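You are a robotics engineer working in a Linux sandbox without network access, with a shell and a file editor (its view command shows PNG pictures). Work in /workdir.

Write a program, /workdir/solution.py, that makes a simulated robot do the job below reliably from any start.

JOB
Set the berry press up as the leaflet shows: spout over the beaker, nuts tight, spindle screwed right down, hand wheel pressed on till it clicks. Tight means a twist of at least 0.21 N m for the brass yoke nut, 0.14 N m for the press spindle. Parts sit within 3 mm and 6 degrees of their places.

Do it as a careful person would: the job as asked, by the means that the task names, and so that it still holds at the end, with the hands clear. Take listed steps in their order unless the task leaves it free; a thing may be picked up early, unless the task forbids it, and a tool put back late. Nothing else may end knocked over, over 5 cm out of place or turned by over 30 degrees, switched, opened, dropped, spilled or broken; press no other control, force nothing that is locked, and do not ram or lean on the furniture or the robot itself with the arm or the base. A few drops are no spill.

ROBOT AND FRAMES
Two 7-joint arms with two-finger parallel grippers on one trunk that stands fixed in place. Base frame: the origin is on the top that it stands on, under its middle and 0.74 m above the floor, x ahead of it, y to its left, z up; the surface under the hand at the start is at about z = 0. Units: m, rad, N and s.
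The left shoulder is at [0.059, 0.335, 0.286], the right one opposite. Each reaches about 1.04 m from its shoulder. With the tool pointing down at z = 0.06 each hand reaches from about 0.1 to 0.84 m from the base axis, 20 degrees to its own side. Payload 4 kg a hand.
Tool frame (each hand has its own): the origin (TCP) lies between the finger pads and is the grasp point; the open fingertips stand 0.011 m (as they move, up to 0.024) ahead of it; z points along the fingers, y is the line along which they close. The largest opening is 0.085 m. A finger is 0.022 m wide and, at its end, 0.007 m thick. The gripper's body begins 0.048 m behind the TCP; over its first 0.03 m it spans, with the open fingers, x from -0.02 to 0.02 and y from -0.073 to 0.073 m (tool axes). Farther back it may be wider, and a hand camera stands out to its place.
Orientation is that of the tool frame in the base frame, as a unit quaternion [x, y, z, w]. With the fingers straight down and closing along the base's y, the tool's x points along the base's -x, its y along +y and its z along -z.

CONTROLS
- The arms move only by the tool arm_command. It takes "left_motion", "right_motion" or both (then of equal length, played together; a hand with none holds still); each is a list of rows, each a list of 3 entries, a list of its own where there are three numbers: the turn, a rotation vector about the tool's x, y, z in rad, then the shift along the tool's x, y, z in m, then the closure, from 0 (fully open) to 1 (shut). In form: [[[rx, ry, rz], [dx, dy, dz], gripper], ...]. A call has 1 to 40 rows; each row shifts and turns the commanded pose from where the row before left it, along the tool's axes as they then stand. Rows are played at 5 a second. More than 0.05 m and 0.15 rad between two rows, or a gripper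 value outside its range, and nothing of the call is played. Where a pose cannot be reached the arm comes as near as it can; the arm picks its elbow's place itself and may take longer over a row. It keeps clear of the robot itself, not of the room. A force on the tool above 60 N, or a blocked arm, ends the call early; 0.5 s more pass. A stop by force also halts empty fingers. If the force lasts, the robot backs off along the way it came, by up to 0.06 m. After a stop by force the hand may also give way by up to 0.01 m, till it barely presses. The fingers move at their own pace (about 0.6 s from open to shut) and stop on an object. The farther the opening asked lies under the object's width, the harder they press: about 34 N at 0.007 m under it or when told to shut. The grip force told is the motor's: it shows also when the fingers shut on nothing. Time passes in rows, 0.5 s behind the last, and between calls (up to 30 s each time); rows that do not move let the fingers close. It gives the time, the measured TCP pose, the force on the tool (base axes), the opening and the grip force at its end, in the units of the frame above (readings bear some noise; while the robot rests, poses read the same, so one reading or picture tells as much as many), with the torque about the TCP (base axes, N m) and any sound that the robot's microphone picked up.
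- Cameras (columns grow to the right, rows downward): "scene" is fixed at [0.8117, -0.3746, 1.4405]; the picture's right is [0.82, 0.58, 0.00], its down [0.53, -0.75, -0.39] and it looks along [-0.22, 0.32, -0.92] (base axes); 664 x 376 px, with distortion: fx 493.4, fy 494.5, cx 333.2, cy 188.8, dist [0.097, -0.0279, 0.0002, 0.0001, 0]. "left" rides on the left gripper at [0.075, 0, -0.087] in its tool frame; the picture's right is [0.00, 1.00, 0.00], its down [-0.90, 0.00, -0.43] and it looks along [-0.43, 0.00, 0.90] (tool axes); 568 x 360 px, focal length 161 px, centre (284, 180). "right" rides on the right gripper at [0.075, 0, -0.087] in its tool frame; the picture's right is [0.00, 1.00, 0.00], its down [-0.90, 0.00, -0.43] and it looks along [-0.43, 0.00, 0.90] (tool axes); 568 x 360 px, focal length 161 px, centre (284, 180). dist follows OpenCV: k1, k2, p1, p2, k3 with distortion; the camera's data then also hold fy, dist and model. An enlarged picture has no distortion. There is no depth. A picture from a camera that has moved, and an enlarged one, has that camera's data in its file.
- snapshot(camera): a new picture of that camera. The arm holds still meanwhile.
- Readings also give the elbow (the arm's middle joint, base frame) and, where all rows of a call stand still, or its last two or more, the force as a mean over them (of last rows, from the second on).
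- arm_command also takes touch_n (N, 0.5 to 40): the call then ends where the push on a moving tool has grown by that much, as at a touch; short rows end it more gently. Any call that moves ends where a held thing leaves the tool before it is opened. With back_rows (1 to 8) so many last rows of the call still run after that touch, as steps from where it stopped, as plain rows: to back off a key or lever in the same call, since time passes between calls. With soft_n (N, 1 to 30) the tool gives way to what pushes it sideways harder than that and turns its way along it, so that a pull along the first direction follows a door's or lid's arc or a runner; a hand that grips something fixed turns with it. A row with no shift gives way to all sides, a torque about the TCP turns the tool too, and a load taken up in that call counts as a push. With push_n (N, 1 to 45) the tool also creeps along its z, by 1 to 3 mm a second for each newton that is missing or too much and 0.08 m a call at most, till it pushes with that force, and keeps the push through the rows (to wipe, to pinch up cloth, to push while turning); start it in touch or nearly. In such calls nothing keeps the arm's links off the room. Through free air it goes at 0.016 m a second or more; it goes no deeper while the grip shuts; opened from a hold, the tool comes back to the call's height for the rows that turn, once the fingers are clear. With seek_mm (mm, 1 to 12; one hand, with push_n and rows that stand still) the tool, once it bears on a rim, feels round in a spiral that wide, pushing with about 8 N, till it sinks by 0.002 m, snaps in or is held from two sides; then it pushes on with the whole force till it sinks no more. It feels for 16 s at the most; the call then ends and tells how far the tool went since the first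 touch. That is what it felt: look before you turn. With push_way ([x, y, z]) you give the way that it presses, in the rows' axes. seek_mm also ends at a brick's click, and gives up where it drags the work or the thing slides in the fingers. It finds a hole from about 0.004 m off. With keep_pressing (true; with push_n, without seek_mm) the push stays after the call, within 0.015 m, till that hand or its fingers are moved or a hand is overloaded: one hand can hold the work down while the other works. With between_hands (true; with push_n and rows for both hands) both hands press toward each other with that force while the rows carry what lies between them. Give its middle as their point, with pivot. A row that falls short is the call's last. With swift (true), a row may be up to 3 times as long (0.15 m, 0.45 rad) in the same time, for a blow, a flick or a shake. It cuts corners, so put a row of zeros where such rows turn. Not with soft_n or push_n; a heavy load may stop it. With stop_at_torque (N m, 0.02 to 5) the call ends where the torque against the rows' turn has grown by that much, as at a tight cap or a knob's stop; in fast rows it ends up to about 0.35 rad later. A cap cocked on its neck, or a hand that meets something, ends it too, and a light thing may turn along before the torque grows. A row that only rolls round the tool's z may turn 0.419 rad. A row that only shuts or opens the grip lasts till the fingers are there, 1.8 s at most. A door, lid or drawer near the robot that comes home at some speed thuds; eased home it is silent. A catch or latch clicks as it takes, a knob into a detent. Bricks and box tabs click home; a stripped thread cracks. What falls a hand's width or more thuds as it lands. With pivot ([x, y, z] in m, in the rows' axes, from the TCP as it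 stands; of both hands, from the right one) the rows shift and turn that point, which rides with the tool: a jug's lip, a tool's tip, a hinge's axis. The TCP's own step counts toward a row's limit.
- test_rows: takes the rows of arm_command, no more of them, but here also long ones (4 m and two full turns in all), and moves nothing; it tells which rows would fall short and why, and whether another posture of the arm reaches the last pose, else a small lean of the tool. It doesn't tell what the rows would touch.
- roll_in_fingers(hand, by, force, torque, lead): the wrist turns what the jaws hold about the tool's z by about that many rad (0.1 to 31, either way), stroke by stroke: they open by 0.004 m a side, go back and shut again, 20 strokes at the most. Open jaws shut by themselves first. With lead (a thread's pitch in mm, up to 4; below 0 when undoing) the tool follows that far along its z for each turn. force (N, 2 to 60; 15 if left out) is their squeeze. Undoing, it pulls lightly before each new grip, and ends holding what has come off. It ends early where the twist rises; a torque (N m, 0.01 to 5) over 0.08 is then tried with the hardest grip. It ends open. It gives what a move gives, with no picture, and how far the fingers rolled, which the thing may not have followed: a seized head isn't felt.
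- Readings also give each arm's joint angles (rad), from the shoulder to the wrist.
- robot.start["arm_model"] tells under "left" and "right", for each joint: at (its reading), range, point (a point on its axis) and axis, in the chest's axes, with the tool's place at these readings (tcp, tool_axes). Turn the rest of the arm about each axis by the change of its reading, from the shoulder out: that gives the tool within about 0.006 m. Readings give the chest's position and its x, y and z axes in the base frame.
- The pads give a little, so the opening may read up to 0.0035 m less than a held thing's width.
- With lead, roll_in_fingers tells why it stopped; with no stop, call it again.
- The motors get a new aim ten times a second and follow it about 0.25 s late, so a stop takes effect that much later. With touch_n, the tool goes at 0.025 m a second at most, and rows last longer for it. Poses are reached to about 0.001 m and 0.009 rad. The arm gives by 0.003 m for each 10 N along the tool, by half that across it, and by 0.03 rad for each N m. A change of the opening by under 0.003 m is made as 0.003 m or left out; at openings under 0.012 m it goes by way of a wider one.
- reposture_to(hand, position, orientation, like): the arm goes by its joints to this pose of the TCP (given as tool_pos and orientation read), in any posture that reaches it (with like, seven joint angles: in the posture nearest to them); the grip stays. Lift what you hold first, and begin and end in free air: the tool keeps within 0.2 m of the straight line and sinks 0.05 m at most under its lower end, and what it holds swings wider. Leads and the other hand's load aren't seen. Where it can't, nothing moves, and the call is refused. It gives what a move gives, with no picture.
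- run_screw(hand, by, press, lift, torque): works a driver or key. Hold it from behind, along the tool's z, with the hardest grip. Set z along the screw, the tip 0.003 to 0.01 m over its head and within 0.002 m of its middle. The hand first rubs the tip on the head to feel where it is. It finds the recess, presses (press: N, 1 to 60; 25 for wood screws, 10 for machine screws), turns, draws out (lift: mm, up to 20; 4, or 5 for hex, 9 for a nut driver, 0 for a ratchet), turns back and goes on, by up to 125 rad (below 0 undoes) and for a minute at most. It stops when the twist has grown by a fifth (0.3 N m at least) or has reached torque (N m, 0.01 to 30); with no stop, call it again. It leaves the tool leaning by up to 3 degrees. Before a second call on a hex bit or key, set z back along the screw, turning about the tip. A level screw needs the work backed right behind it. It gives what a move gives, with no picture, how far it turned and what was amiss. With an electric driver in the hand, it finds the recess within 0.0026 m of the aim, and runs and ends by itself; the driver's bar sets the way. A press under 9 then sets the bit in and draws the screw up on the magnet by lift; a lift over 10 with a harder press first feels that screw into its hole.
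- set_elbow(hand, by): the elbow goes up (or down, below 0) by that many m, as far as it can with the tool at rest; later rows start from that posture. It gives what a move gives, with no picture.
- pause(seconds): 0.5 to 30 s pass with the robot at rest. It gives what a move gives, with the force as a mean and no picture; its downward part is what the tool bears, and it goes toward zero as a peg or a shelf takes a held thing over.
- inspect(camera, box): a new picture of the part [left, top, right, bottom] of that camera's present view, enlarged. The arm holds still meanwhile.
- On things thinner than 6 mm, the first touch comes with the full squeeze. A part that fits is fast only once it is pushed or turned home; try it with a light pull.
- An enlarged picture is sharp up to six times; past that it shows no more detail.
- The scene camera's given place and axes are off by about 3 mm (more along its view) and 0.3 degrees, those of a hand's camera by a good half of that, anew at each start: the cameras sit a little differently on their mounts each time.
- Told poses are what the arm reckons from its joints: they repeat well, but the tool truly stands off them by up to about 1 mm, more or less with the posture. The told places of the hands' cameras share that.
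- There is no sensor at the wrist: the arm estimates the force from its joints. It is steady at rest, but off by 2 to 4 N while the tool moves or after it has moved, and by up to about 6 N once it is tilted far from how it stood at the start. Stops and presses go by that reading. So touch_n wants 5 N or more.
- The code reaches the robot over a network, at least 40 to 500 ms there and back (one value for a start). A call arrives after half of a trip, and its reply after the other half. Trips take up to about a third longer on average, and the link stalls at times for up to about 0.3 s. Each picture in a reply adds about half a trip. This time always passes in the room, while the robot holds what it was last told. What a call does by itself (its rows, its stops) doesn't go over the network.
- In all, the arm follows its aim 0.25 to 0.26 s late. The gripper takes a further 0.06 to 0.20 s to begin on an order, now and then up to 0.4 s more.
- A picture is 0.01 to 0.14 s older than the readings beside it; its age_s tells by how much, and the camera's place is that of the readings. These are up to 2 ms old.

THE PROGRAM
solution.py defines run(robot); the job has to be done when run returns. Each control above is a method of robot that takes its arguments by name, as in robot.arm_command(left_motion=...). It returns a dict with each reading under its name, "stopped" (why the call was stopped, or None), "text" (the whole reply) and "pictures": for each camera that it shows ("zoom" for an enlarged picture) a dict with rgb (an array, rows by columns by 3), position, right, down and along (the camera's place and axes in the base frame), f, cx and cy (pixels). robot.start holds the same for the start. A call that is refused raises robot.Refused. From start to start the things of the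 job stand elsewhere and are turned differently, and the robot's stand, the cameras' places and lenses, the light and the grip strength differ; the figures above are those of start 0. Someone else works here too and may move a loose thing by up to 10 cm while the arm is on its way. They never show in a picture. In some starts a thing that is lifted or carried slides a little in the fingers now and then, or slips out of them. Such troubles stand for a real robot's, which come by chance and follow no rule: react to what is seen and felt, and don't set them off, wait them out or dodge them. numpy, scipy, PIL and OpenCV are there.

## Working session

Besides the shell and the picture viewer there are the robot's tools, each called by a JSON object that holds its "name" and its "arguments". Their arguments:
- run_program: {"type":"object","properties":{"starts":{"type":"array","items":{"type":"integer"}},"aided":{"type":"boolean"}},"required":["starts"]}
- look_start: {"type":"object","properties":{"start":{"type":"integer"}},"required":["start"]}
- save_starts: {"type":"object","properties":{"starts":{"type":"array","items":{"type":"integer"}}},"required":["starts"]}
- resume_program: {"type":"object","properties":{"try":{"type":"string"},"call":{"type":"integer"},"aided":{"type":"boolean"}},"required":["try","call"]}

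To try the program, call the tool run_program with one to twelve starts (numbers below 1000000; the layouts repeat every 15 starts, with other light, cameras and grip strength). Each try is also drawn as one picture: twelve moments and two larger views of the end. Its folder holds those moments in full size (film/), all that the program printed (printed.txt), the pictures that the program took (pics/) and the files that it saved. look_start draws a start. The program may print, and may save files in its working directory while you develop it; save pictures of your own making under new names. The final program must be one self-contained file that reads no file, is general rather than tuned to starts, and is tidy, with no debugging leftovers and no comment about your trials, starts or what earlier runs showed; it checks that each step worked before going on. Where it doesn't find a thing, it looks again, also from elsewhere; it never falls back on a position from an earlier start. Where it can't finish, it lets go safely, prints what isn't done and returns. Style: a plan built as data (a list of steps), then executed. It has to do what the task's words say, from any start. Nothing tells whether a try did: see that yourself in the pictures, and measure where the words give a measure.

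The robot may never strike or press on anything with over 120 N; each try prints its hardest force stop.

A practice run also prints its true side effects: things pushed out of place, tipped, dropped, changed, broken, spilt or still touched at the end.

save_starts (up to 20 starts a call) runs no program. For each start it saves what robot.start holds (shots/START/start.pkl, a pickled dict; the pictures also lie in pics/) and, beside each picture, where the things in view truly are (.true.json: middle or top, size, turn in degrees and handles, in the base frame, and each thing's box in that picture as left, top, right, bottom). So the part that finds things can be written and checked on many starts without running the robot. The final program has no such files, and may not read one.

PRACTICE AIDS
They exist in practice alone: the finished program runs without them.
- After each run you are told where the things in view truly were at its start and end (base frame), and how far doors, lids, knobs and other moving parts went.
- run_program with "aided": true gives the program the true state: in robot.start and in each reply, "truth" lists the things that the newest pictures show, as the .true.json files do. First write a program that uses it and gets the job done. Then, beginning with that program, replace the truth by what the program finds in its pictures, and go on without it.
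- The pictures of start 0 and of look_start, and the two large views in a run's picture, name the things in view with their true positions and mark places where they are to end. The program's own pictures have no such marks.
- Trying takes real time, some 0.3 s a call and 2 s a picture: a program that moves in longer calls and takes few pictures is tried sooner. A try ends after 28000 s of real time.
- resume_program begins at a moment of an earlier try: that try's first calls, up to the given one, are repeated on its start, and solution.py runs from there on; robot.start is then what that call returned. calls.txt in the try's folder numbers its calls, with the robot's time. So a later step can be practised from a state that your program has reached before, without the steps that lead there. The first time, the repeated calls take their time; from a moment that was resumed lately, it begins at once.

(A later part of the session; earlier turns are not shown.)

```bash
cd /workdir && ls && wc -l src/* && cat dev/build.sh
```

```text
dev
pics
runs
shots
solution.py
src
start0
   138 src/a_geometry.py
   226 src/b_vision.py
   320 src/c_parts.py
   360 src/d_arm.py
   178 src/e_survey.py
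   223 src/f_room.py
   133 src/g_measure.py
   287 src/h_job.py
   196 src/i_plan.py
  2061 total
#!/bin/bash
# build.sh final | build.sh dev [LAST_STEP_EXCL [STATE_FILE]]
cd /workdir; cat src/[a-y]_*.py > /tmp/sol.py
if [ "$1" != final ]; then cat dev/harness.py >> /tmp/sol.py; echo "_LAST=${2:-99}; _RESUME='$3'" >> /tmp/sol.py; fi
cp /tmp/sol.py solution.py; python3 -c "import solution" && wc -l solution.py
```

```bash
cd /workdir && cat src/a_geometry.py src/b_vision.py
```

```text
"""Set up the berry press as its leaflet shows.

PLAN, at the end of the file, lists the steps; run() carries them out. The parts are found by
their colours in a survey of the table, measured by their edges from close by, measured again in
the fingers, set down by touch and looked at once more before the next step begins.

A pose is a 4 x 4 matrix in the base frame. A part's origin is the foot of its axis, with z up.
"""
import itertools
from contextlib import suppress
from dataclasses import dataclass, field, replace
from functools import cached_property

import cv2
import numpy as np
from scipy.ndimage import gaussian_filter1d
from scipy.spatial.transform import Rotation

UP = np.array([0.0, 0.0, 1.0])


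class Trouble(Exception):
    """A step did not go as it should."""


class NoRoute(Trouble):
    """An arm cannot get to where it is wanted; it has not moved."""


class Lost(Trouble):
    """A thing is not where it was, so the table has to be looked over again."""


# ---------------------------------------------------------------------------------------------
# Geometry
# ---------------------------------------------------------------------------------------------

def rigid(six):
    """Pose(s) from a shift and a rotation vector."""
    six = np.asarray(six, float)
    flat = six.reshape(-1, 6)
    poses = np.tile(np.eye(4), (len(flat), 1, 1))
    poses[:, :3, :3] = Rotation.from_rotvec(flat[:, 3:]).as_matrix()
    poses[:, :3, 3] = flat[:, :3]
    return poses.reshape(six.shape[:-1] + (4, 4))


def at(x=0.0, y=0.0, z=0.0, yaw=0.0):
    return rigid([x, y, z, 0, 0, yaw])


def frame_from(x_axis, y_axis, z_axis, origin):
    return np.vstack([np.column_stack([x_axis, y_axis, z_axis, origin]), [0, 0, 0, 1]])


def pitched(angle):
    return rigid([0, 0, 0, 0, angle, 0])


DOWN = np.diag([1.0, -1.0, -1.0, 1.0])
inverse = np.linalg.inv
norm = np.linalg.norm


def carry(pose, points):
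    """Points given in the frame(s) of pose, in the outer frame."""
    return np.asarray(points, float) @ np.swapaxes(pose[..., :3, :3], -1, -2) + pose[..., None, :3, 3]


def raised(pose, height):
    return at(z=height) @ pose


def level(pose, height):
    """The pose, brought up or down to a height."""
    return raised(pose, height - pose[2, 3])


def turn_of(pose):
    return Rotation.from_matrix(pose[..., :3, :3]).as_rotvec()


def yaw_of(pose):
    return np.arctan2(pose[..., 1, 0], pose[..., 0, 0])


def lean_of(pose):
    """Angle between the pose's z and the upright."""
    return float(np.arccos(np.clip(pose[2, 2], -1, 1)))


def wrap(angle):
    return (angle + np.pi) % (2 * np.pi) - np.pi


def span(half, step):
    count = int(round(half / step))
    return np.arange(-count, count + 1) * step


def grid(*axes):
    return np.stack(np.meshgrid(*axes, indexing="ij"), -1).reshape(-1, len(axes)).astype(float)


def lattice(**ranges):
    """Shifts and turns, as rows of six, from the values that some of x, y, z, rx, ry and rz are to take."""
    return grid(*[ranges.get(name, [0]) for name in ("x", "y", "z", "rx", "ry", "rz")])


def outside(*gaps):
    """Signed distance to a solid, from the signed gaps to its faces."""
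    gaps = np.array(gaps)
    return norm(np.maximum(gaps, 0), axis=0) + np.minimum(gaps.max(0), 0)


def drum(radius, z0, z1, x=0.0, y=0.0, bore=-1.0):
    """Signed distance to a cylinder, or a tube, along z."""
    def distance(p):
        r = np.hypot(p[..., 0] - x, p[..., 1] - y)
        return outside(np.maximum(r - radius, bore - r), np.maximum(z0 - p[..., 2], p[..., 2] - z1))
    return distance


def brick(x0, x1, y0, y1, z0, z1):
    """Signed distance to a box."""
    def distance(p):
        return outside(*np.moveaxis(np.maximum([x0, y0, z0] - p, p - [x1, y1, z1]), -1, 0))
    return distance


def rod(start, end, radius):
    """Signed distance to a rod with round ends."""
    def distance(p):
        share = np.clip((p - start) @ (end - start) / (norm(end - start) ** 2 + 1e-12), 0, 1)
        return norm(p - start - share[..., None] * (end - start), axis=-1) - radius
    return distance


# ---------------------------------------------------------------------------------------------
# Pictures, and fitting a part's edges to them
# ---------------------------------------------------------------------------------------------

def ring(radius, z, x=0.0, y=0.0, count=48, arc=(0, 360)):
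    """Edge points (place and direction) on a level circle."""
    a = np.radians(arc[0] + (arc[1] - arc[0]) * (np.arange(count) + 0.5) / count)
    return np.c_[x + radius * np.cos(a), y + radius * np.sin(a), z + 0 * a, -np.sin(a), np.cos(a), 0 * a]


def stroke(start, end, count=12):
    """Edge points on a straight line."""
    way = np.subtract(end, start)
    return np.c_[np.linspace(start, end, count), np.tile(way / norm(way), (count, 1))]


def border(x0, x1, y0, y1, z, step=0.005):
    """Edge points on a level rectangle."""
    corners = np.array([[x0, y0, z], [x1, y0, z], [x1, y1, z], [x0, y1, z], [x0, y0, z]])
    return np.vstack([stroke(a, b, int(norm(b - a) / step) + 3)[1:-1] for a, b in zip(corners, corners[1:])])


def facing(eye, radius, z, count=12):
    """Edge points on that arc of a level circle about z which faces eye."""
    middle = np.degrees(np.arctan2(eye[1], eye[0]))
    half = 0.85 * np.degrees(np.arccos(min(1.0, radius / np.hypot(eye[0], eye[1]))))
    return ring(radius, z, count=count if half > 35 else 0, arc=(middle - half, middle + half))


def flanks(eye, radius, z0, z1, count=10, x=0.0):
    """Edge points on the outline of a cylinder along z, as it looks from eye."""
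    off = np.arccos(min(1.0, radius / np.hypot(eye[0] - x, eye[1])))
    sides = np.arctan2(eye[1], eye[0] - x) + np.array([-off, off])
    return np.vstack([stroke([x + radius * np.cos(a), radius * np.sin(a), z0],
                             [x + radius * np.cos(a), radius * np.sin(a), z1], count if off > 0.6 else 0)
                      for a in sides])


def along(grain, ways):
    """How well a picture's grain runs along some unit directions (-1 to 1)."""
    return grain[..., 0] * (ways[..., 0] ** 2 - ways[..., 1] ** 2) + grain[..., 1] * 2 * ways[..., 0] * ways[..., 1]


class View:
    """A picture, with the pose of its camera (x right, y down, z ahead)."""

    def __init__(self, picture, camera=None, tool=None, opening=0.0, screens=()):
        self.rgb = np.asarray(picture["rgb"])
        self.focal = np.array([picture["f"], picture.get("fy", picture["f"])])
        self.centre = np.array([picture["cx"], picture["cy"]]) - 0.5
        self.bend = picture.get("dist", (0.0, 0.0))[:2]
        self.size = np.array(self.rgb.shape[1::-1])
        if camera is None:
            camera = frame_from(*[picture[k] for k in ("right", "down", "along", "position")])
        self.camera, self.tool, self.opening = camera, tool, opening
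        self.screen(screens)

    @cached_property
    def tones(self):
        return np.sqrt(self.rgb.astype(np.float32))

    @cached_property
    def blueness(self):
        logs = np.log(cv2.GaussianBlur(self.rgb.astype(np.float32), (0, 0), 1.0) + 12)
        return logs[..., 2] - logs[..., 0]

    @cached_property
    def grain(self):
        """At each pixel, the direction of the edge there, as the cosine and sine of twice its angle."""
        smooth = cv2.GaussianBlur(self.tones, (0, 0), 1.0)
        gx, gy = (cv2.Sobel(smooth, cv2.CV_32F, *order, scale=1 / 8) for order in ((1, 0), (0, 1)))
        power = (gx ** 2 + gy ** 2).sum(2) + 0.12 ** 2
        return np.dstack([(gy ** 2 - gx ** 2).sum(2), -2 * (gx * gy).sum(2)]) / power[..., None]

    def pixels(self, points):
        """Pixels of points given in the camera's frame."""
        plane = points[..., :2] / np.maximum(points[..., 2:], 1e-3)
        if self.bend[0]:
            r2 = np.minimum((plane ** 2).sum(-1, keepdims=True), 1.5)
            plane = plane * (1 + self.bend[0] * r2 + self.bend[1] * r2 ** 2)
        return self.centre + self.focal * plane

    @cached_property
    def rays(self):
        """Unit rays (camera's frame) through the middles of squares of 4 x 4 pixels."""
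        spots = np.dstack(np.meshgrid(*[np.arange(1.5, size, 4) for size in self.size]))
        plane = (spots - self.centre) / self.focal
        plane /= 1 + self.bend[0] * (plane ** 2).sum(2, keepdims=True)
        rays = np.dstack([plane, np.ones(plane.shape[:2])])
        return rays / norm(rays, axis=2, keepdims=True)

    def screen(self, things):
        """Take note of things that stand in the way of the view."""
        rays = self.rays @ self.camera[:3, :3].T
        eye = self.camera[:3, 3]
        depths = [thing.depths(eye, rays) for thing in things if thing.distance(eye) > 0.01]
        self.depths = np.min(depths, axis=0) if depths else None

    def unscreened(self, points):
        """Which points (camera's frame) are in the picture and not behind a thing."""
        spots = self.pixels(points)
        seen = ((spots > 2) & (spots < self.size - 3)).all(-1)
        if self.depths is not None:
            columns, rows = np.moveaxis(np.clip(spots, 0, self.size - 1).astype(int) // 4, -1, 0)
            seen &= self.depths[rows, columns] > norm(points, axis=-1) - 0.006
        return seen

    def shows(self, points):
        """Which points (camera's frame) are in the picture and neither behind a thing nor behind the hand."""
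        seen = self.unscreened(points)
        if self.tool is not None:
            mount = inverse(self.tool) @ self.camera
            eye, rays = mount[:3, 3], points @ mount[:3, :3].T + 1e-9
            for low, high in hand_boxes(self.opening):
                first, last = (low - eye) / rays, (high - eye) / rays
                enter, leave = np.minimum(first, last).max(-1), np.maximum(first, last).min(-1)
                seen &= (enter > leave) | (enter > 1) | (leave < 0)
        return seen

    def sample(self, image, spots):
        """Values of an image at rows and columns of pixels; nothing beyond its border."""
        spots = np.clip(spots, -9, 9999).astype(np.float32)
        return cv2.remap(image, spots[..., 0], spots[..., 1], cv2.INTER_LINEAR)

    def outline(self, relative, edges):
        """Pixels and unit directions of edge points, for pose(s) relative to the camera."""
        spots = self.pixels(carry(relative, edges[:, :3]))
        ways = self.pixels(carry(relative, edges[:, :3] + 1e-3 * edges[:, 3:])) - spots
        return spots, ways / (norm(ways, axis=-1, keepdims=True) + 1e-9)

    def agreement(self, relative, edges, blur):
        """For each of many poses, how well the picture's edges run along the model's (-1 to 1)."""
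        depth = carry(relative[len(relative) // 2], edges[:, :3])[:, 2].mean()
        grain = cv2.GaussianBlur(self.grain, (0, 0), max(0.8, blur * self.focal[0] / depth))
        scores = []
        for chunk in np.array_split(relative, len(relative) // 2000 + 1):
            spots, ways = self.outline(chunk, edges)
            scores.append(along(self.sample(grain, spots), ways).mean(1))
        return np.concatenate(scores)

    def find_edges(self, relative, edges, reach):
        """The picture's edge near each model point: pixel, normal, metres a pixel, found or not."""
        spots, ways = self.outline(relative, edges)
        normals = ways[:, ::-1] * [1, -1]
        scale = carry(relative, edges[:, :3])[:, 2] / self.focal[0]
        wide = np.maximum(reach / scale, 1.5)
        steps = span(wide.max() + 3, 0.5)
        lines = spots[:, None] + steps[:, None] * normals[:, None]
        profile = sum(self.sample(self.tones, lines + side * ways[:, None]) for side in (-1.5, 0, 1.5))
        slope = norm(gaussian_filter1d(profile, 1.6, axis=1, order=1), axis=2)
        before, here, after = slope[:, :-2], slope[:, 1:-1], slope[:, 2:]
        away = steps[1:-1] / wide[:, None]
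        peak = (here >= before) & (here > after) & (here > 0.12) & (abs(away) < 1)
        best = (peak * np.sqrt(here) * (1 - 0.6 * away ** 2)).argmax(1)
        pick = np.arange(len(spots)), best
        fine = 0.25 * (before[pick] - after[pick]) / (before[pick] - 2 * here[pick] + after[pick] - 1e-9)
        spots = spots + (steps[1:-1][best] + np.clip(fine, -0.5, 0.5))[:, None] * normals
        grain = sum(self.sample(self.grain, (spots + side * ways)[None])[0] for side in (-2, 0, 2))
        return spots, normals, scale, peak[pick] & (along(grain, ways) > 0.7 * norm(grain, axis=1) + 0.1)


def visible_edges(view, relative, model):
    edges = model(inverse(relative)[:3, 3])
    return edges[view.shows(carry(relative, edges[:, :3]))]


def fit_edges(views, model, relatives, leeway, trials=None, reach=0.0012):
    """Fit the edges of a model to some views.

    relatives(x) gives the model's pose in each view's camera for the unknowns x, which are expected
    to lie within leeway of zero. The fit begins at the best few of the trials. Returns x and the share
    of the model's visible edges that the pictures bear out.
    """
    trials = np.zeros((1, 6)) if trials is None else trials
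    scores = np.zeros(len(trials))
    for view, first, many in zip(views, relatives(np.zeros(6)), relatives(trials)):
        edges = visible_edges(view, first, model)
        if len(edges) and len(trials) > 1:
            scores += view.agreement(many, edges[::len(edges) // 120 + 1], reach / 2)
    fits = []
    while len(fits) < 4 and scores.max() > -np.inf and not any(support > 0.8 for _, support in fits):
        start = trials[scores.argmax()]
        fits.append(settle(views, model, relatives, np.asarray(leeway, float), start.copy(), reach))
        scores[norm((trials - start) * [1, 1, 1, 0.06, 0.06, 0.06], axis=1) < 2 * reach] = -np.inf
    return fits[int(np.argmax([support - 0.02 * rank for rank, (_, support) in enumerate(fits)]))]


def settle(views, model, relatives, leeway, x, reach):
    """Draw the model's edges, from x on, to the nearest edges of the pictures."""
    free = np.flatnonzero(leeway)
    nudges = np.vstack([np.zeros(len(x)), 1e-5 * np.eye(len(x))[free]])
    support = 0.0
    for width in reach * np.array([1.3, 1.0, 0.7, 0.5, 0.4]):
        sets = [visible_edges(view, relative, model) for view, relative in zip(views, relatives(x))]
        if min(len(edges) for edges in sets) < 10:
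            return x, 0.0
        found = [view.find_edges(relative, edges, width)
                 for view, relative, edges in zip(views, relatives(x), sets)]
        for _ in range(4):
            rows, weights, good = [], [], []
            for view, many, edges, (spots, normals, scale, real) in zip(
                    views, relatives(x + nudges), sets, found):
                gaps = ((view.pixels(carry(many, edges[:, :3])) - spots) * normals).sum(-1) * scale
                slack = np.maximum(width / 3, 0.5 * scale)
                rows.append(gaps.T)
                weights.append(real / (1 + (gaps[0] / slack) ** 2) * 12 / len(edges) / 1.5e-4 ** 2)
                good.append(real & (abs(gaps[0]) < np.maximum(3e-4, 0.8 * scale)))
            rows, weights = np.vstack(rows), np.concatenate(weights)
            slopes = (rows[:, 1:] - rows[:, :1]) / 1e-5
            stiff = leeway[free] ** -2
            x[free] -= np.linalg.solve(slopes.T * weights @ slopes + np.diag(stiff),
                                       slopes.T * weights @ rows[:, 0] + stiff * x[free])
            support = float(np.concatenate(good).mean())
    return x, support


def fit_pose(views, model, guess, leeway, trials=None, axes=None, reach=0.0012):
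    """The pose near guess that the views bear out best; the unknowns are shifts and turns in axes."""
    axes = guess if axes is None else axes
    rest = inverse(axes) @ guess
    leads = [inverse(view.camera) @ axes for view in views]
    x, support = fit_edges(views, model, lambda x: [lead @ rigid(x) @ rest for lead in leads],
                           leeway, trials, reach)
    return axes @ rigid(x) @ rest, support
```

```bash
cd /workdir && cat src/c_parts.py
```

```text
# ---------------------------------------------------------------------------------------------
# The parts: their shapes, their looks and how they can be held
# ---------------------------------------------------------------------------------------------

POST_X = 0.078
BEAKER_Y = -0.088
SPINDLE_BALANCE = 0.065
TILTS = np.radians([0, 3, -3, 10, -10, 20, -20, 30, -30, 38, -38, 45, -45, 52, -52])
ALL_ROUND = np.radians(np.arange(0, 360, 15))


def fingertip(opening):
    """How far the fingertips stand ahead of the TCP."""
    return np.sqrt(0.0571 ** 2 - (opening / 2 - 0.0054) ** 2) - 0.0324


@dataclass
class Grip:
    """The tool's pose in a part's frame, the width gripped, and the opening before and after."""
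    pose: np.ndarray
    width: float
    gap: float
    cost: float = 0.0
    seats: bool = True


def pinches(height, width, gap, y=0.0, yaws=(0,), tilts=TILTS, **more):
    """Grips from above, upright or tilted, whose pads come down to height."""
    return [Grip(at(yaw=yaw) @ at(0, y, height + 0.008 * np.cos(tilt) + 0.011 * abs(np.sin(tilt)), flip)
                 @ pitched(tilt) @ DOWN @ at(z=0.008 - fingertip(width)), width, gap, abs(tilt), **more)
            for tilt in tilts for yaw in yaws for flip in ((0, np.pi) if y else (0,))]


def disc(radius, bore=0.0):
    points = grid(span(radius, 0.002), span(radius, 0.002))
    return points[(norm(points, axis=1) <= radius) & (norm(points, axis=1) >= bore)]


def patch(x0, x1, y0, y1, mirrored=(1, 1)):
    points = grid(np.arange(x0, x1 + 1e-6, 0.002), np.arange(y0, y1 + 1e-6, 0.002))
    return np.vstack([points, points * mirrored])


@dataclass(eq=False)
class Kind:
    """A kind of thing.

    solids: signed distances that fill it. edges(eye): its edge points as they look from eye.
    looks: the colours that it shows from above, as (colours, height, points).
    turns: the yaws that leave it as it is. sure: the share of its edges that a picture has to bear out.
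    """
    name: str
    radius: float
    height: float
    solids: list
    edges: object = None
    looks: list = field(default_factory=list)
    turns: np.ndarray = field(default_factory=lambda: np.zeros(1))
    grips: list = field(default_factory=list)
    sure: float = 0.48

    @property
    def round(self):
        return len(self.turns) > 4

    def distance(self, points):
        return np.min([solid(points) for solid in self.solids], axis=0)

    def sits(self, pose, seat):
        """Whether a pose is as good as the seat."""
        error = inverse(seat) @ pose
        turn = 0.0 if self.round else wrap(yaw_of(error) * len(self.turns)) / len(self.turns)
        return norm(error[:2, 3]) < 0.0025 and abs(error[2, 3]) < 0.003 and max(lean_of(error), abs(turn)) < 0.07

    @cached_property
    def balls(self):
        """Balls (x, y, z, radius) that fill it."""
        points = grid(span(self.radius, 0.003), span(self.radius, 0.003), np.arange(0.003, self.height, 0.003))
        depth = -self.distance(points)
        points, sizes, balls = points[depth > 0], np.maximum(depth[depth > 0], 0.003), []
        while len(points):
            best = sizes.argmax()
            balls.append([*points[best], sizes[best]])
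            apart = norm(points - points[best], axis=1) > sizes[best] + 0.009
            points, sizes = points[apart], sizes[apart]
        return np.array(balls)


@dataclass(eq=False)
class Thing:
    kind: Kind
    pose: np.ndarray
    fitted: bool = False
    examined: bool = False
    beneath: "Thing" = None
    missed_at: list = field(default_factory=list)

    def distance(self, points):
        return self.kind.distance((points - self.pose[:3, 3]) @ self.pose[:3, :3])

    def depths(self, eye, rays):
        """How far each ray from eye goes till it meets the thing."""
        flat = rays.reshape(-1, 3)
        far, going = np.zeros(len(flat)), np.arange(len(flat))
        while len(going):
            gaps = self.distance(eye + far[going, None] * flat[going])
            far[going] += gaps
            going = going[(gaps > 0.003) & (far[going] < 2.0)]
        return far.reshape(rays.shape[:-1])

    def points(self, edges=None):
        """Its edge points in the base frame, as they look from aslant above."""
        return carry(self.pose, (edges or self.kind.edges)(np.array([0.2, 0.0, 0.4]))[:, :3])


def base_edges(eye):
    sides = [stroke([s * x0, y0, 0.0135], [s * x1, y1, 0.0135], 10) for s in (1, -1)
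             for x0, y0, x1, y1 in ((0.094, -0.044, 0.094, 0.05), (0.04, -0.048, 0.09, -0.048),
                                    (0.04, 0.054, 0.09, 0.054), (0.0353, -0.054, 0.0353, -0.12))]
    return np.vstack([*sides, stroke([-0.031, -0.124, 0.0135], [0.031, -0.124, 0.0135], 10)])


def skeleton_edges(eye):
    """The frame's edges that still show when the press is built up."""
    return np.vstack([base_edges(eye), *[flanks(eye, 0.007, 0.12, 0.195, 8, x) for x in (POST_X, -POST_X)]])


def ring_edges(eye):
    return np.vstack([ring(0.0279, 0.0224, y=BEAKER_Y), ring(0.0306, 0.0224, y=BEAKER_Y)])


def pedestal_edges(eye):
    return np.vstack([ring(0.0456, 0.086), ring(0.0404, 0.086)])


def stud_edges(eye, x):
    return np.vstack([ring(0.003, 0.2315, x, count=16), flanks(eye, 0.004, 0.219, 0.229, 6, x)])


def post_edges(eye):
    return np.vstack([edges for x in (POST_X, -POST_X) for edges in (
        stud_edges(eye, x), ring(0.007, 0.2005, x, count=20), flanks(eye, 0.007, 0.17, 0.197, 6, x))])


def yoke_end_edges(side):
    """The edges that show where a stud stands out of the yoke."""
    x = side * POST_X
    sides = [stroke([x - side * 0.02, y, 0.216], [x + side * 0.014, y, 0.216], 6) for y in (-0.0148, 0.0148)]
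    return lambda eye: np.vstack([stud_edges(eye, x), stud_edges(eye, x), *sides])


def spout_edges(eye):
    return np.vstack([stroke([x, -0.061, 0.0259], [x, -0.077, 0.0259], 10) for x in (-0.0105, -0.0084, 0.0084, 0.0105)])


def rim_edges(eye):
    return np.vstack([ring(0.0555, 0.031, arc=(-70, 250)), ring(0.0525, 0.031, arc=(-70, 250))])


def yoke_edges(eye):
    holes = [ring(0.0046, 0.016, x, count=14) for x in (POST_X, -POST_X)]
    return np.vstack([border(-0.0957, 0.0957, -0.0148, 0.0148, 0.016, 0.007), *holes, bush_edges(eye)])


def bush_edges(eye):
    return np.vstack([ring(0.0145, 0.022, count=24), ring(0.0095, 0.022, count=24)])


def spindle_radius(stations):
    return np.select([stations < 0.028, stations < 0.078], [0.0055, 0.0068], 0.0133)


def spindle_edges(eye):
    arcs = [facing(eye, r, z, 7) for r, z in ((0.0055, 0.003), (0.0138, 0.078), (0.0138, 0.0935), (0.0115, 0.096))]
    return np.vstack([flanks(eye, 0.0055, 0.004, 0.027), flanks(eye, 0.0138, 0.079, 0.093, 7), *arcs])


def spindle_outline(eye):
    return np.vstack([flanks(eye, 0.0055, 0.002, 0.027, 6), flanks(eye, 0.007, 0.031, 0.074), facing(eye, 0.0055, 0, 4),
                      flanks(eye, 0.0138, 0.08, 0.094, 5), facing(eye, 0.0138, 0.078, 7), facing(eye, 0.0125, 0.095, 7)])


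def head_edges(eye):
    return np.vstack([ring(0.0115, 0.096, count=24), ring(0.0138, 0.0935, count=24),
                      flanks(eye, 0.0138, 0.079, 0.093, 5), facing(eye, 0.0138, 0.078, 8)])


def rim_of_basket(eye):
    return np.vstack([ring(0.0411, 0.075), ring(0.0372, 0.075)])


def knob_edges(eye):
    return np.vstack([ring(0.011, 0.026, count=20), ring(0.009, 0.028, count=20)])


def leaflet_point(x, share):
    """The point of the leaflet's sheet that lies a share of the way up."""
    return [x, -0.0965 + 0.15 * share, 0.265 * share]


def leaflet_row(colours, share, x0, x1):
    _, y, z = leaflet_point(0, share)
    return colours, z, patch(x0, x1, y - 0.004, y + 0.004)


def leaflet_edges(eye):
    uprights = [stroke(leaflet_point(x, 0.05), leaflet_point(x, 0.9), 20) for x in (-0.21, -0.1, 0, 0.1, 0.21)]
    levels = [stroke(leaflet_point(-0.2, up), leaflet_point(0.2, up), 24) for up in (0.015, 0.335, 0.62, 1)]
    return np.vstack(uprights + levels)


def leaflet_wedge(p):
    return outside(abs(p[..., 0]) - 0.21, p[..., 2] - 0.265, 0.492 * p[..., 2] - 0.87 * (p[..., 1] + 0.0965)) - 0.004


INK = "red brown black brass wood"
GROUND = "table shade"

LEAFLET = Kind(
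    "leaflet", 0.23, 0.265, [leaflet_wedge], leaflet_edges,
    [(GROUND, 0.0, patch(-0.2, 0.2, -0.125, -0.11)), (GROUND, 0.0, patch(0.225, 0.24, -0.09, -0.03, (-1, 1))),
     leaflet_row("pale", 0.04, -0.2, 0.1), leaflet_row("pale", 0.33, -0.2, 0.08), leaflet_row("pale", 0.6, -0.2, 0.2),
     leaflet_row("pale", 0.18, -0.13, -0.08), leaflet_row(INK, 0.21, 0.12, 0.18), leaflet_row(INK, 0.2, 0.03, 0.05)])

WALL = Kind("wall", 9.0, 9.0, [lambda p: -p[..., 1]], lambda eye: stroke([-0.5, 0, 0], [0.5, 0, 0], 100))

FRAME = Kind(
    "press frame", 0.13, 0.2315,
    [brick(-0.095, 0.095, -0.05, 0.055, 0, 0.015), brick(-0.036, 0.036, -0.125, 0, 0, 0.015),
     drum(0.031, 0, 0.0225, y=BEAKER_Y), drum(0.025, 0, 0.07), drum(0.046, 0.066, 0.086),
     *[drum(radius, 0, top, x) for x in (POST_X, -POST_X) for radius, top in ((0.007, 0.2005), (0.004, 0.2315))]],
    lambda eye: np.vstack([base_edges(eye), ring_edges(eye)[::2], pedestal_edges(eye)[::2]]),
    [("red", 0.014, patch(0.05, 0.09, -0.044, 0.05, (-1, 1))), ("red", 0.014, patch(-0.03, 0.03, -0.12, -0.05)),
     (GROUND, 0.0, patch(0.046, 0.09, -0.12, -0.06, (-1, 1))),
     (GROUND, 0.0, patch(0.104, 0.116, -0.045, 0.05, (-1, 1)))])

HOLDER = Kind(
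    "spindle holder", 0.057, 0.04, [brick(-0.04, 0.04, -0.04, 0.04, 0, 0.008), drum(0.016, 0, 0.04)],
    lambda eye: np.vstack([border(-0.0398, 0.0398, -0.0398, 0.0398, 0.008), ring(0.0158, 0.04, count=24),
                           ring(0.0074, 0.04, count=12)]),
    [("brown", 0.01, patch(-0.036, 0.036, 0.02, 0.036, (1, -1))),
     ("brown", 0.01, patch(0.02, 0.036, -0.036, 0.036, (-1, 1))),
     (GROUND, 0.0, np.vstack([patch(-0.04, 0.04, 0.046, 0.052, (1, -1)), patch(0.046, 0.052, -0.04, 0.04, (-1, 1))]))],
    np.radians([0, 90, 180, 270]))

BEAKER = Kind(
    "beaker", 0.025, 0.055, [drum(0.025, 0, 0.055)],
    lambda eye: np.vstack([ring(0.025, 0.055), ring(0.0217, 0.055), flanks(eye, 0.025, 0.005, 0.05)]),
    [("pale", 0.055, disc(0.026, 0.02)), ("pale shade", 0.055, disc(0.02)), ("shade", 0.045, disc(0.014)),
     (GROUND, 0.0, disc(0.05, 0.038))],
    ALL_ROUND, pinches(0.028, 0.0497, 0.072))

PAN = Kind(
    "juice pan", 0.083, 0.031,
    [drum(0.0555, 0, 0.031, bore=0.052), drum(0.0555, 0, 0.011), brick(-0.011, 0.011, -0.08, -0.05, 0.004, 0.026)],
    lambda eye: np.vstack([rim_edges(eye), spout_edges(eye)]),
    [("pale", 0.02, disc(0.035)), ("pale", 0.025, disc(0.054, 0.04)), ("pale", 0.02, patch(-0.008, 0.008, -0.08, -0.06)),
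     (GROUND, 0.0, disc(0.078, 0.066))],
    grips=pinches(0.013, 0.0037, 0.02, 0.0545)
    + pinches(0.013, 0.0037, 0.02, 0.0545, np.radians([-120, -60, 60, 120]), seats=False))

BASKET = Kind(
    "basket", 0.042, 0.075, [drum(0.042, 0, 0.075, bore=0.037), drum(0.04, 0, 0.05)],
    lambda eye: np.vstack([rim_of_basket(eye), flanks(eye, 0.0413, 0.005, 0.07)]),
    [("red", 0.052, disc(0.022)), ("wood table brown", 0.075, disc(0.042, 0.036)), ("brown wood", 0.06, disc(0.04, 0.03)),
     (GROUND, 0.0, disc(0.07, 0.056))],
    ALL_ROUND, pinches(0.055, 0.006, 0.022, 0.0392, tilts=TILTS[:9]), 0.42)

PLATE = Kind(
    "press plate", 0.036, 0.028, [drum(0.036, 0, 0.012), drum(0.011, 0, 0.028)],
    lambda eye: np.vstack([ring(0.036, 0.012), knob_edges(eye)]),
    [("wood", 0.012, disc(0.033, 0.022)), ("wood", 0.016, disc(0.02)), (GROUND, 0.0, disc(0.052, 0.042))],
    ALL_ROUND, pinches(0.014, 0.0221, 0.036))

BLOCK = Kind(
    "pressure block", 0.019, 0.0304, [drum(0.019, 0, 0.0304)],
    lambda eye: np.vstack([ring(0.0181, 0.03, count=36), ring(0.01, 0.0303, count=24),
                           flanks(eye, 0.019, 0.003, 0.027, 6), facing(eye, 0.019, 0.0, 8)]),
    [("brown", 0.026, disc(0.019, 0.012)), ("pale", 0.03, disc(0.008)), (GROUND, 0.0, disc(0.04, 0.03))],
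    ALL_ROUND, pinches(0.015, 0.0375, 0.056))

YOKE = Kind(
    "yoke", 0.097, 0.022, [brick(-0.096, 0.096, -0.015, 0.015, 0, 0.016), drum(0.0145, 0, 0.022)], yoke_edges,
    [("red", 0.016, patch(0.02, 0.092, -0.01, 0.01)), ("red", 0.016, patch(-0.092, -0.02, -0.01, 0.01)),
     ("brass", 0.022, disc(0.014, 0.008)), (GROUND, 0.0, patch(-0.09, 0.09, 0.024, 0.032, (1, -1)))],
    np.radians([0, 180]), pinches(0.003, 0.0299, 0.05), 0.55)

NUT = Kind(
    "nut", 0.0145, 0.017, [drum(0.0145, 0, 0.017)],
    lambda eye: np.vstack([ring(0.0145, 0.017, count=36), ring(0.0044, 0.017, count=16),
                           flanks(eye, 0.0145, 0.002, 0.015, 4), facing(eye, 0.0145, 0.0, 8)]),
    [("brass", 0.014, disc(0.013, 0.006)), (GROUND, 0.0, disc(0.03, 0.022))],
    ALL_ROUND, pinches(0.004, 0.0293, 0.048))

WHEEL = Kind(
    "hand wheel", 0.047, 0.027, [drum(0.047, 0, 0.01), drum(0.021, 0, 0.027)],
    lambda eye: np.vstack([ring(0.047, 0.0093), ring(0.04, 0.01), ring(0.021, 0.024, count=24),
                           ring(0.018, 0.027, count=24)]),
    [("black", 0.01, disc(0.047, 0.04)), ("black", 0.024, disc(0.02)), ("shade table", 0.005, disc(0.038, 0.026)),
     (GROUND, 0.0, disc(0.064, 0.054))],
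    ALL_ROUND, pinches(0.012, 0.0416, 0.06))

HEAD_GRIPS = [Grip(at(z=0.086) @ pitched(angle) @ DOWN @ at(x=0.004, z=0.007 - fingertip(0.0276)), 0.0276, 0.044,
                   abs(angle - np.pi / 4)) for angle in np.radians([45, 35, 55, 25, 65])]
SHAFT_GRIPS = [Grip(at(z=station) @ pitched(np.pi / 2) @ grip.pose, grip.width, grip.gap, grip.cost, seats=False)
               for station in (0.06, 0.045, 0.03) for grip in pinches(-0.004, 0.0131, 0.028, yaws=(0, np.pi))]
SPINDLE = Kind(
    "spindle", 0.014, 0.096, [drum(0.007, 0, 0.08), drum(0.014, 0.078, 0.096)], spindle_edges,
    [("pale", 0.012, patch(0.004, 0.076, -0.004, 0.004)), ("pale", 0.016, patch(0.08, 0.094, -0.011, 0.011)),
     ("table shade brown", 0.004, patch(0.0, 0.07, 0.013, 0.019)),
     ("table shade brown", 0.004, patch(0.0, 0.07, -0.019, -0.013)),
     ("table shade brown", 0.004, np.vstack([patch(-0.016, -0.008, -0.01, 0.01), patch(0.106, 0.114, -0.01, 0.01)]))],
    ALL_ROUND, HEAD_GRIPS + SHAFT_GRIPS, 0.42)
LYING = at(z=0.0062) @ pitched(np.radians(84.5)) @ at(yaw=np.pi)

UNSEEN_FRAME = Kind("press frame", 0.14, 0.232, [drum(0.14, 0, 0.232)])
ROBOT_FEET = Kind("robot", 0.4, 2.0, [drum(0.06, 0, 0.12), drum(0.045, 0, 2.0),
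                                      drum(0.05, 0, 0.33, 0.06, 0.33), drum(0.05, 0, 0.33, 0.06, -0.33)])
```

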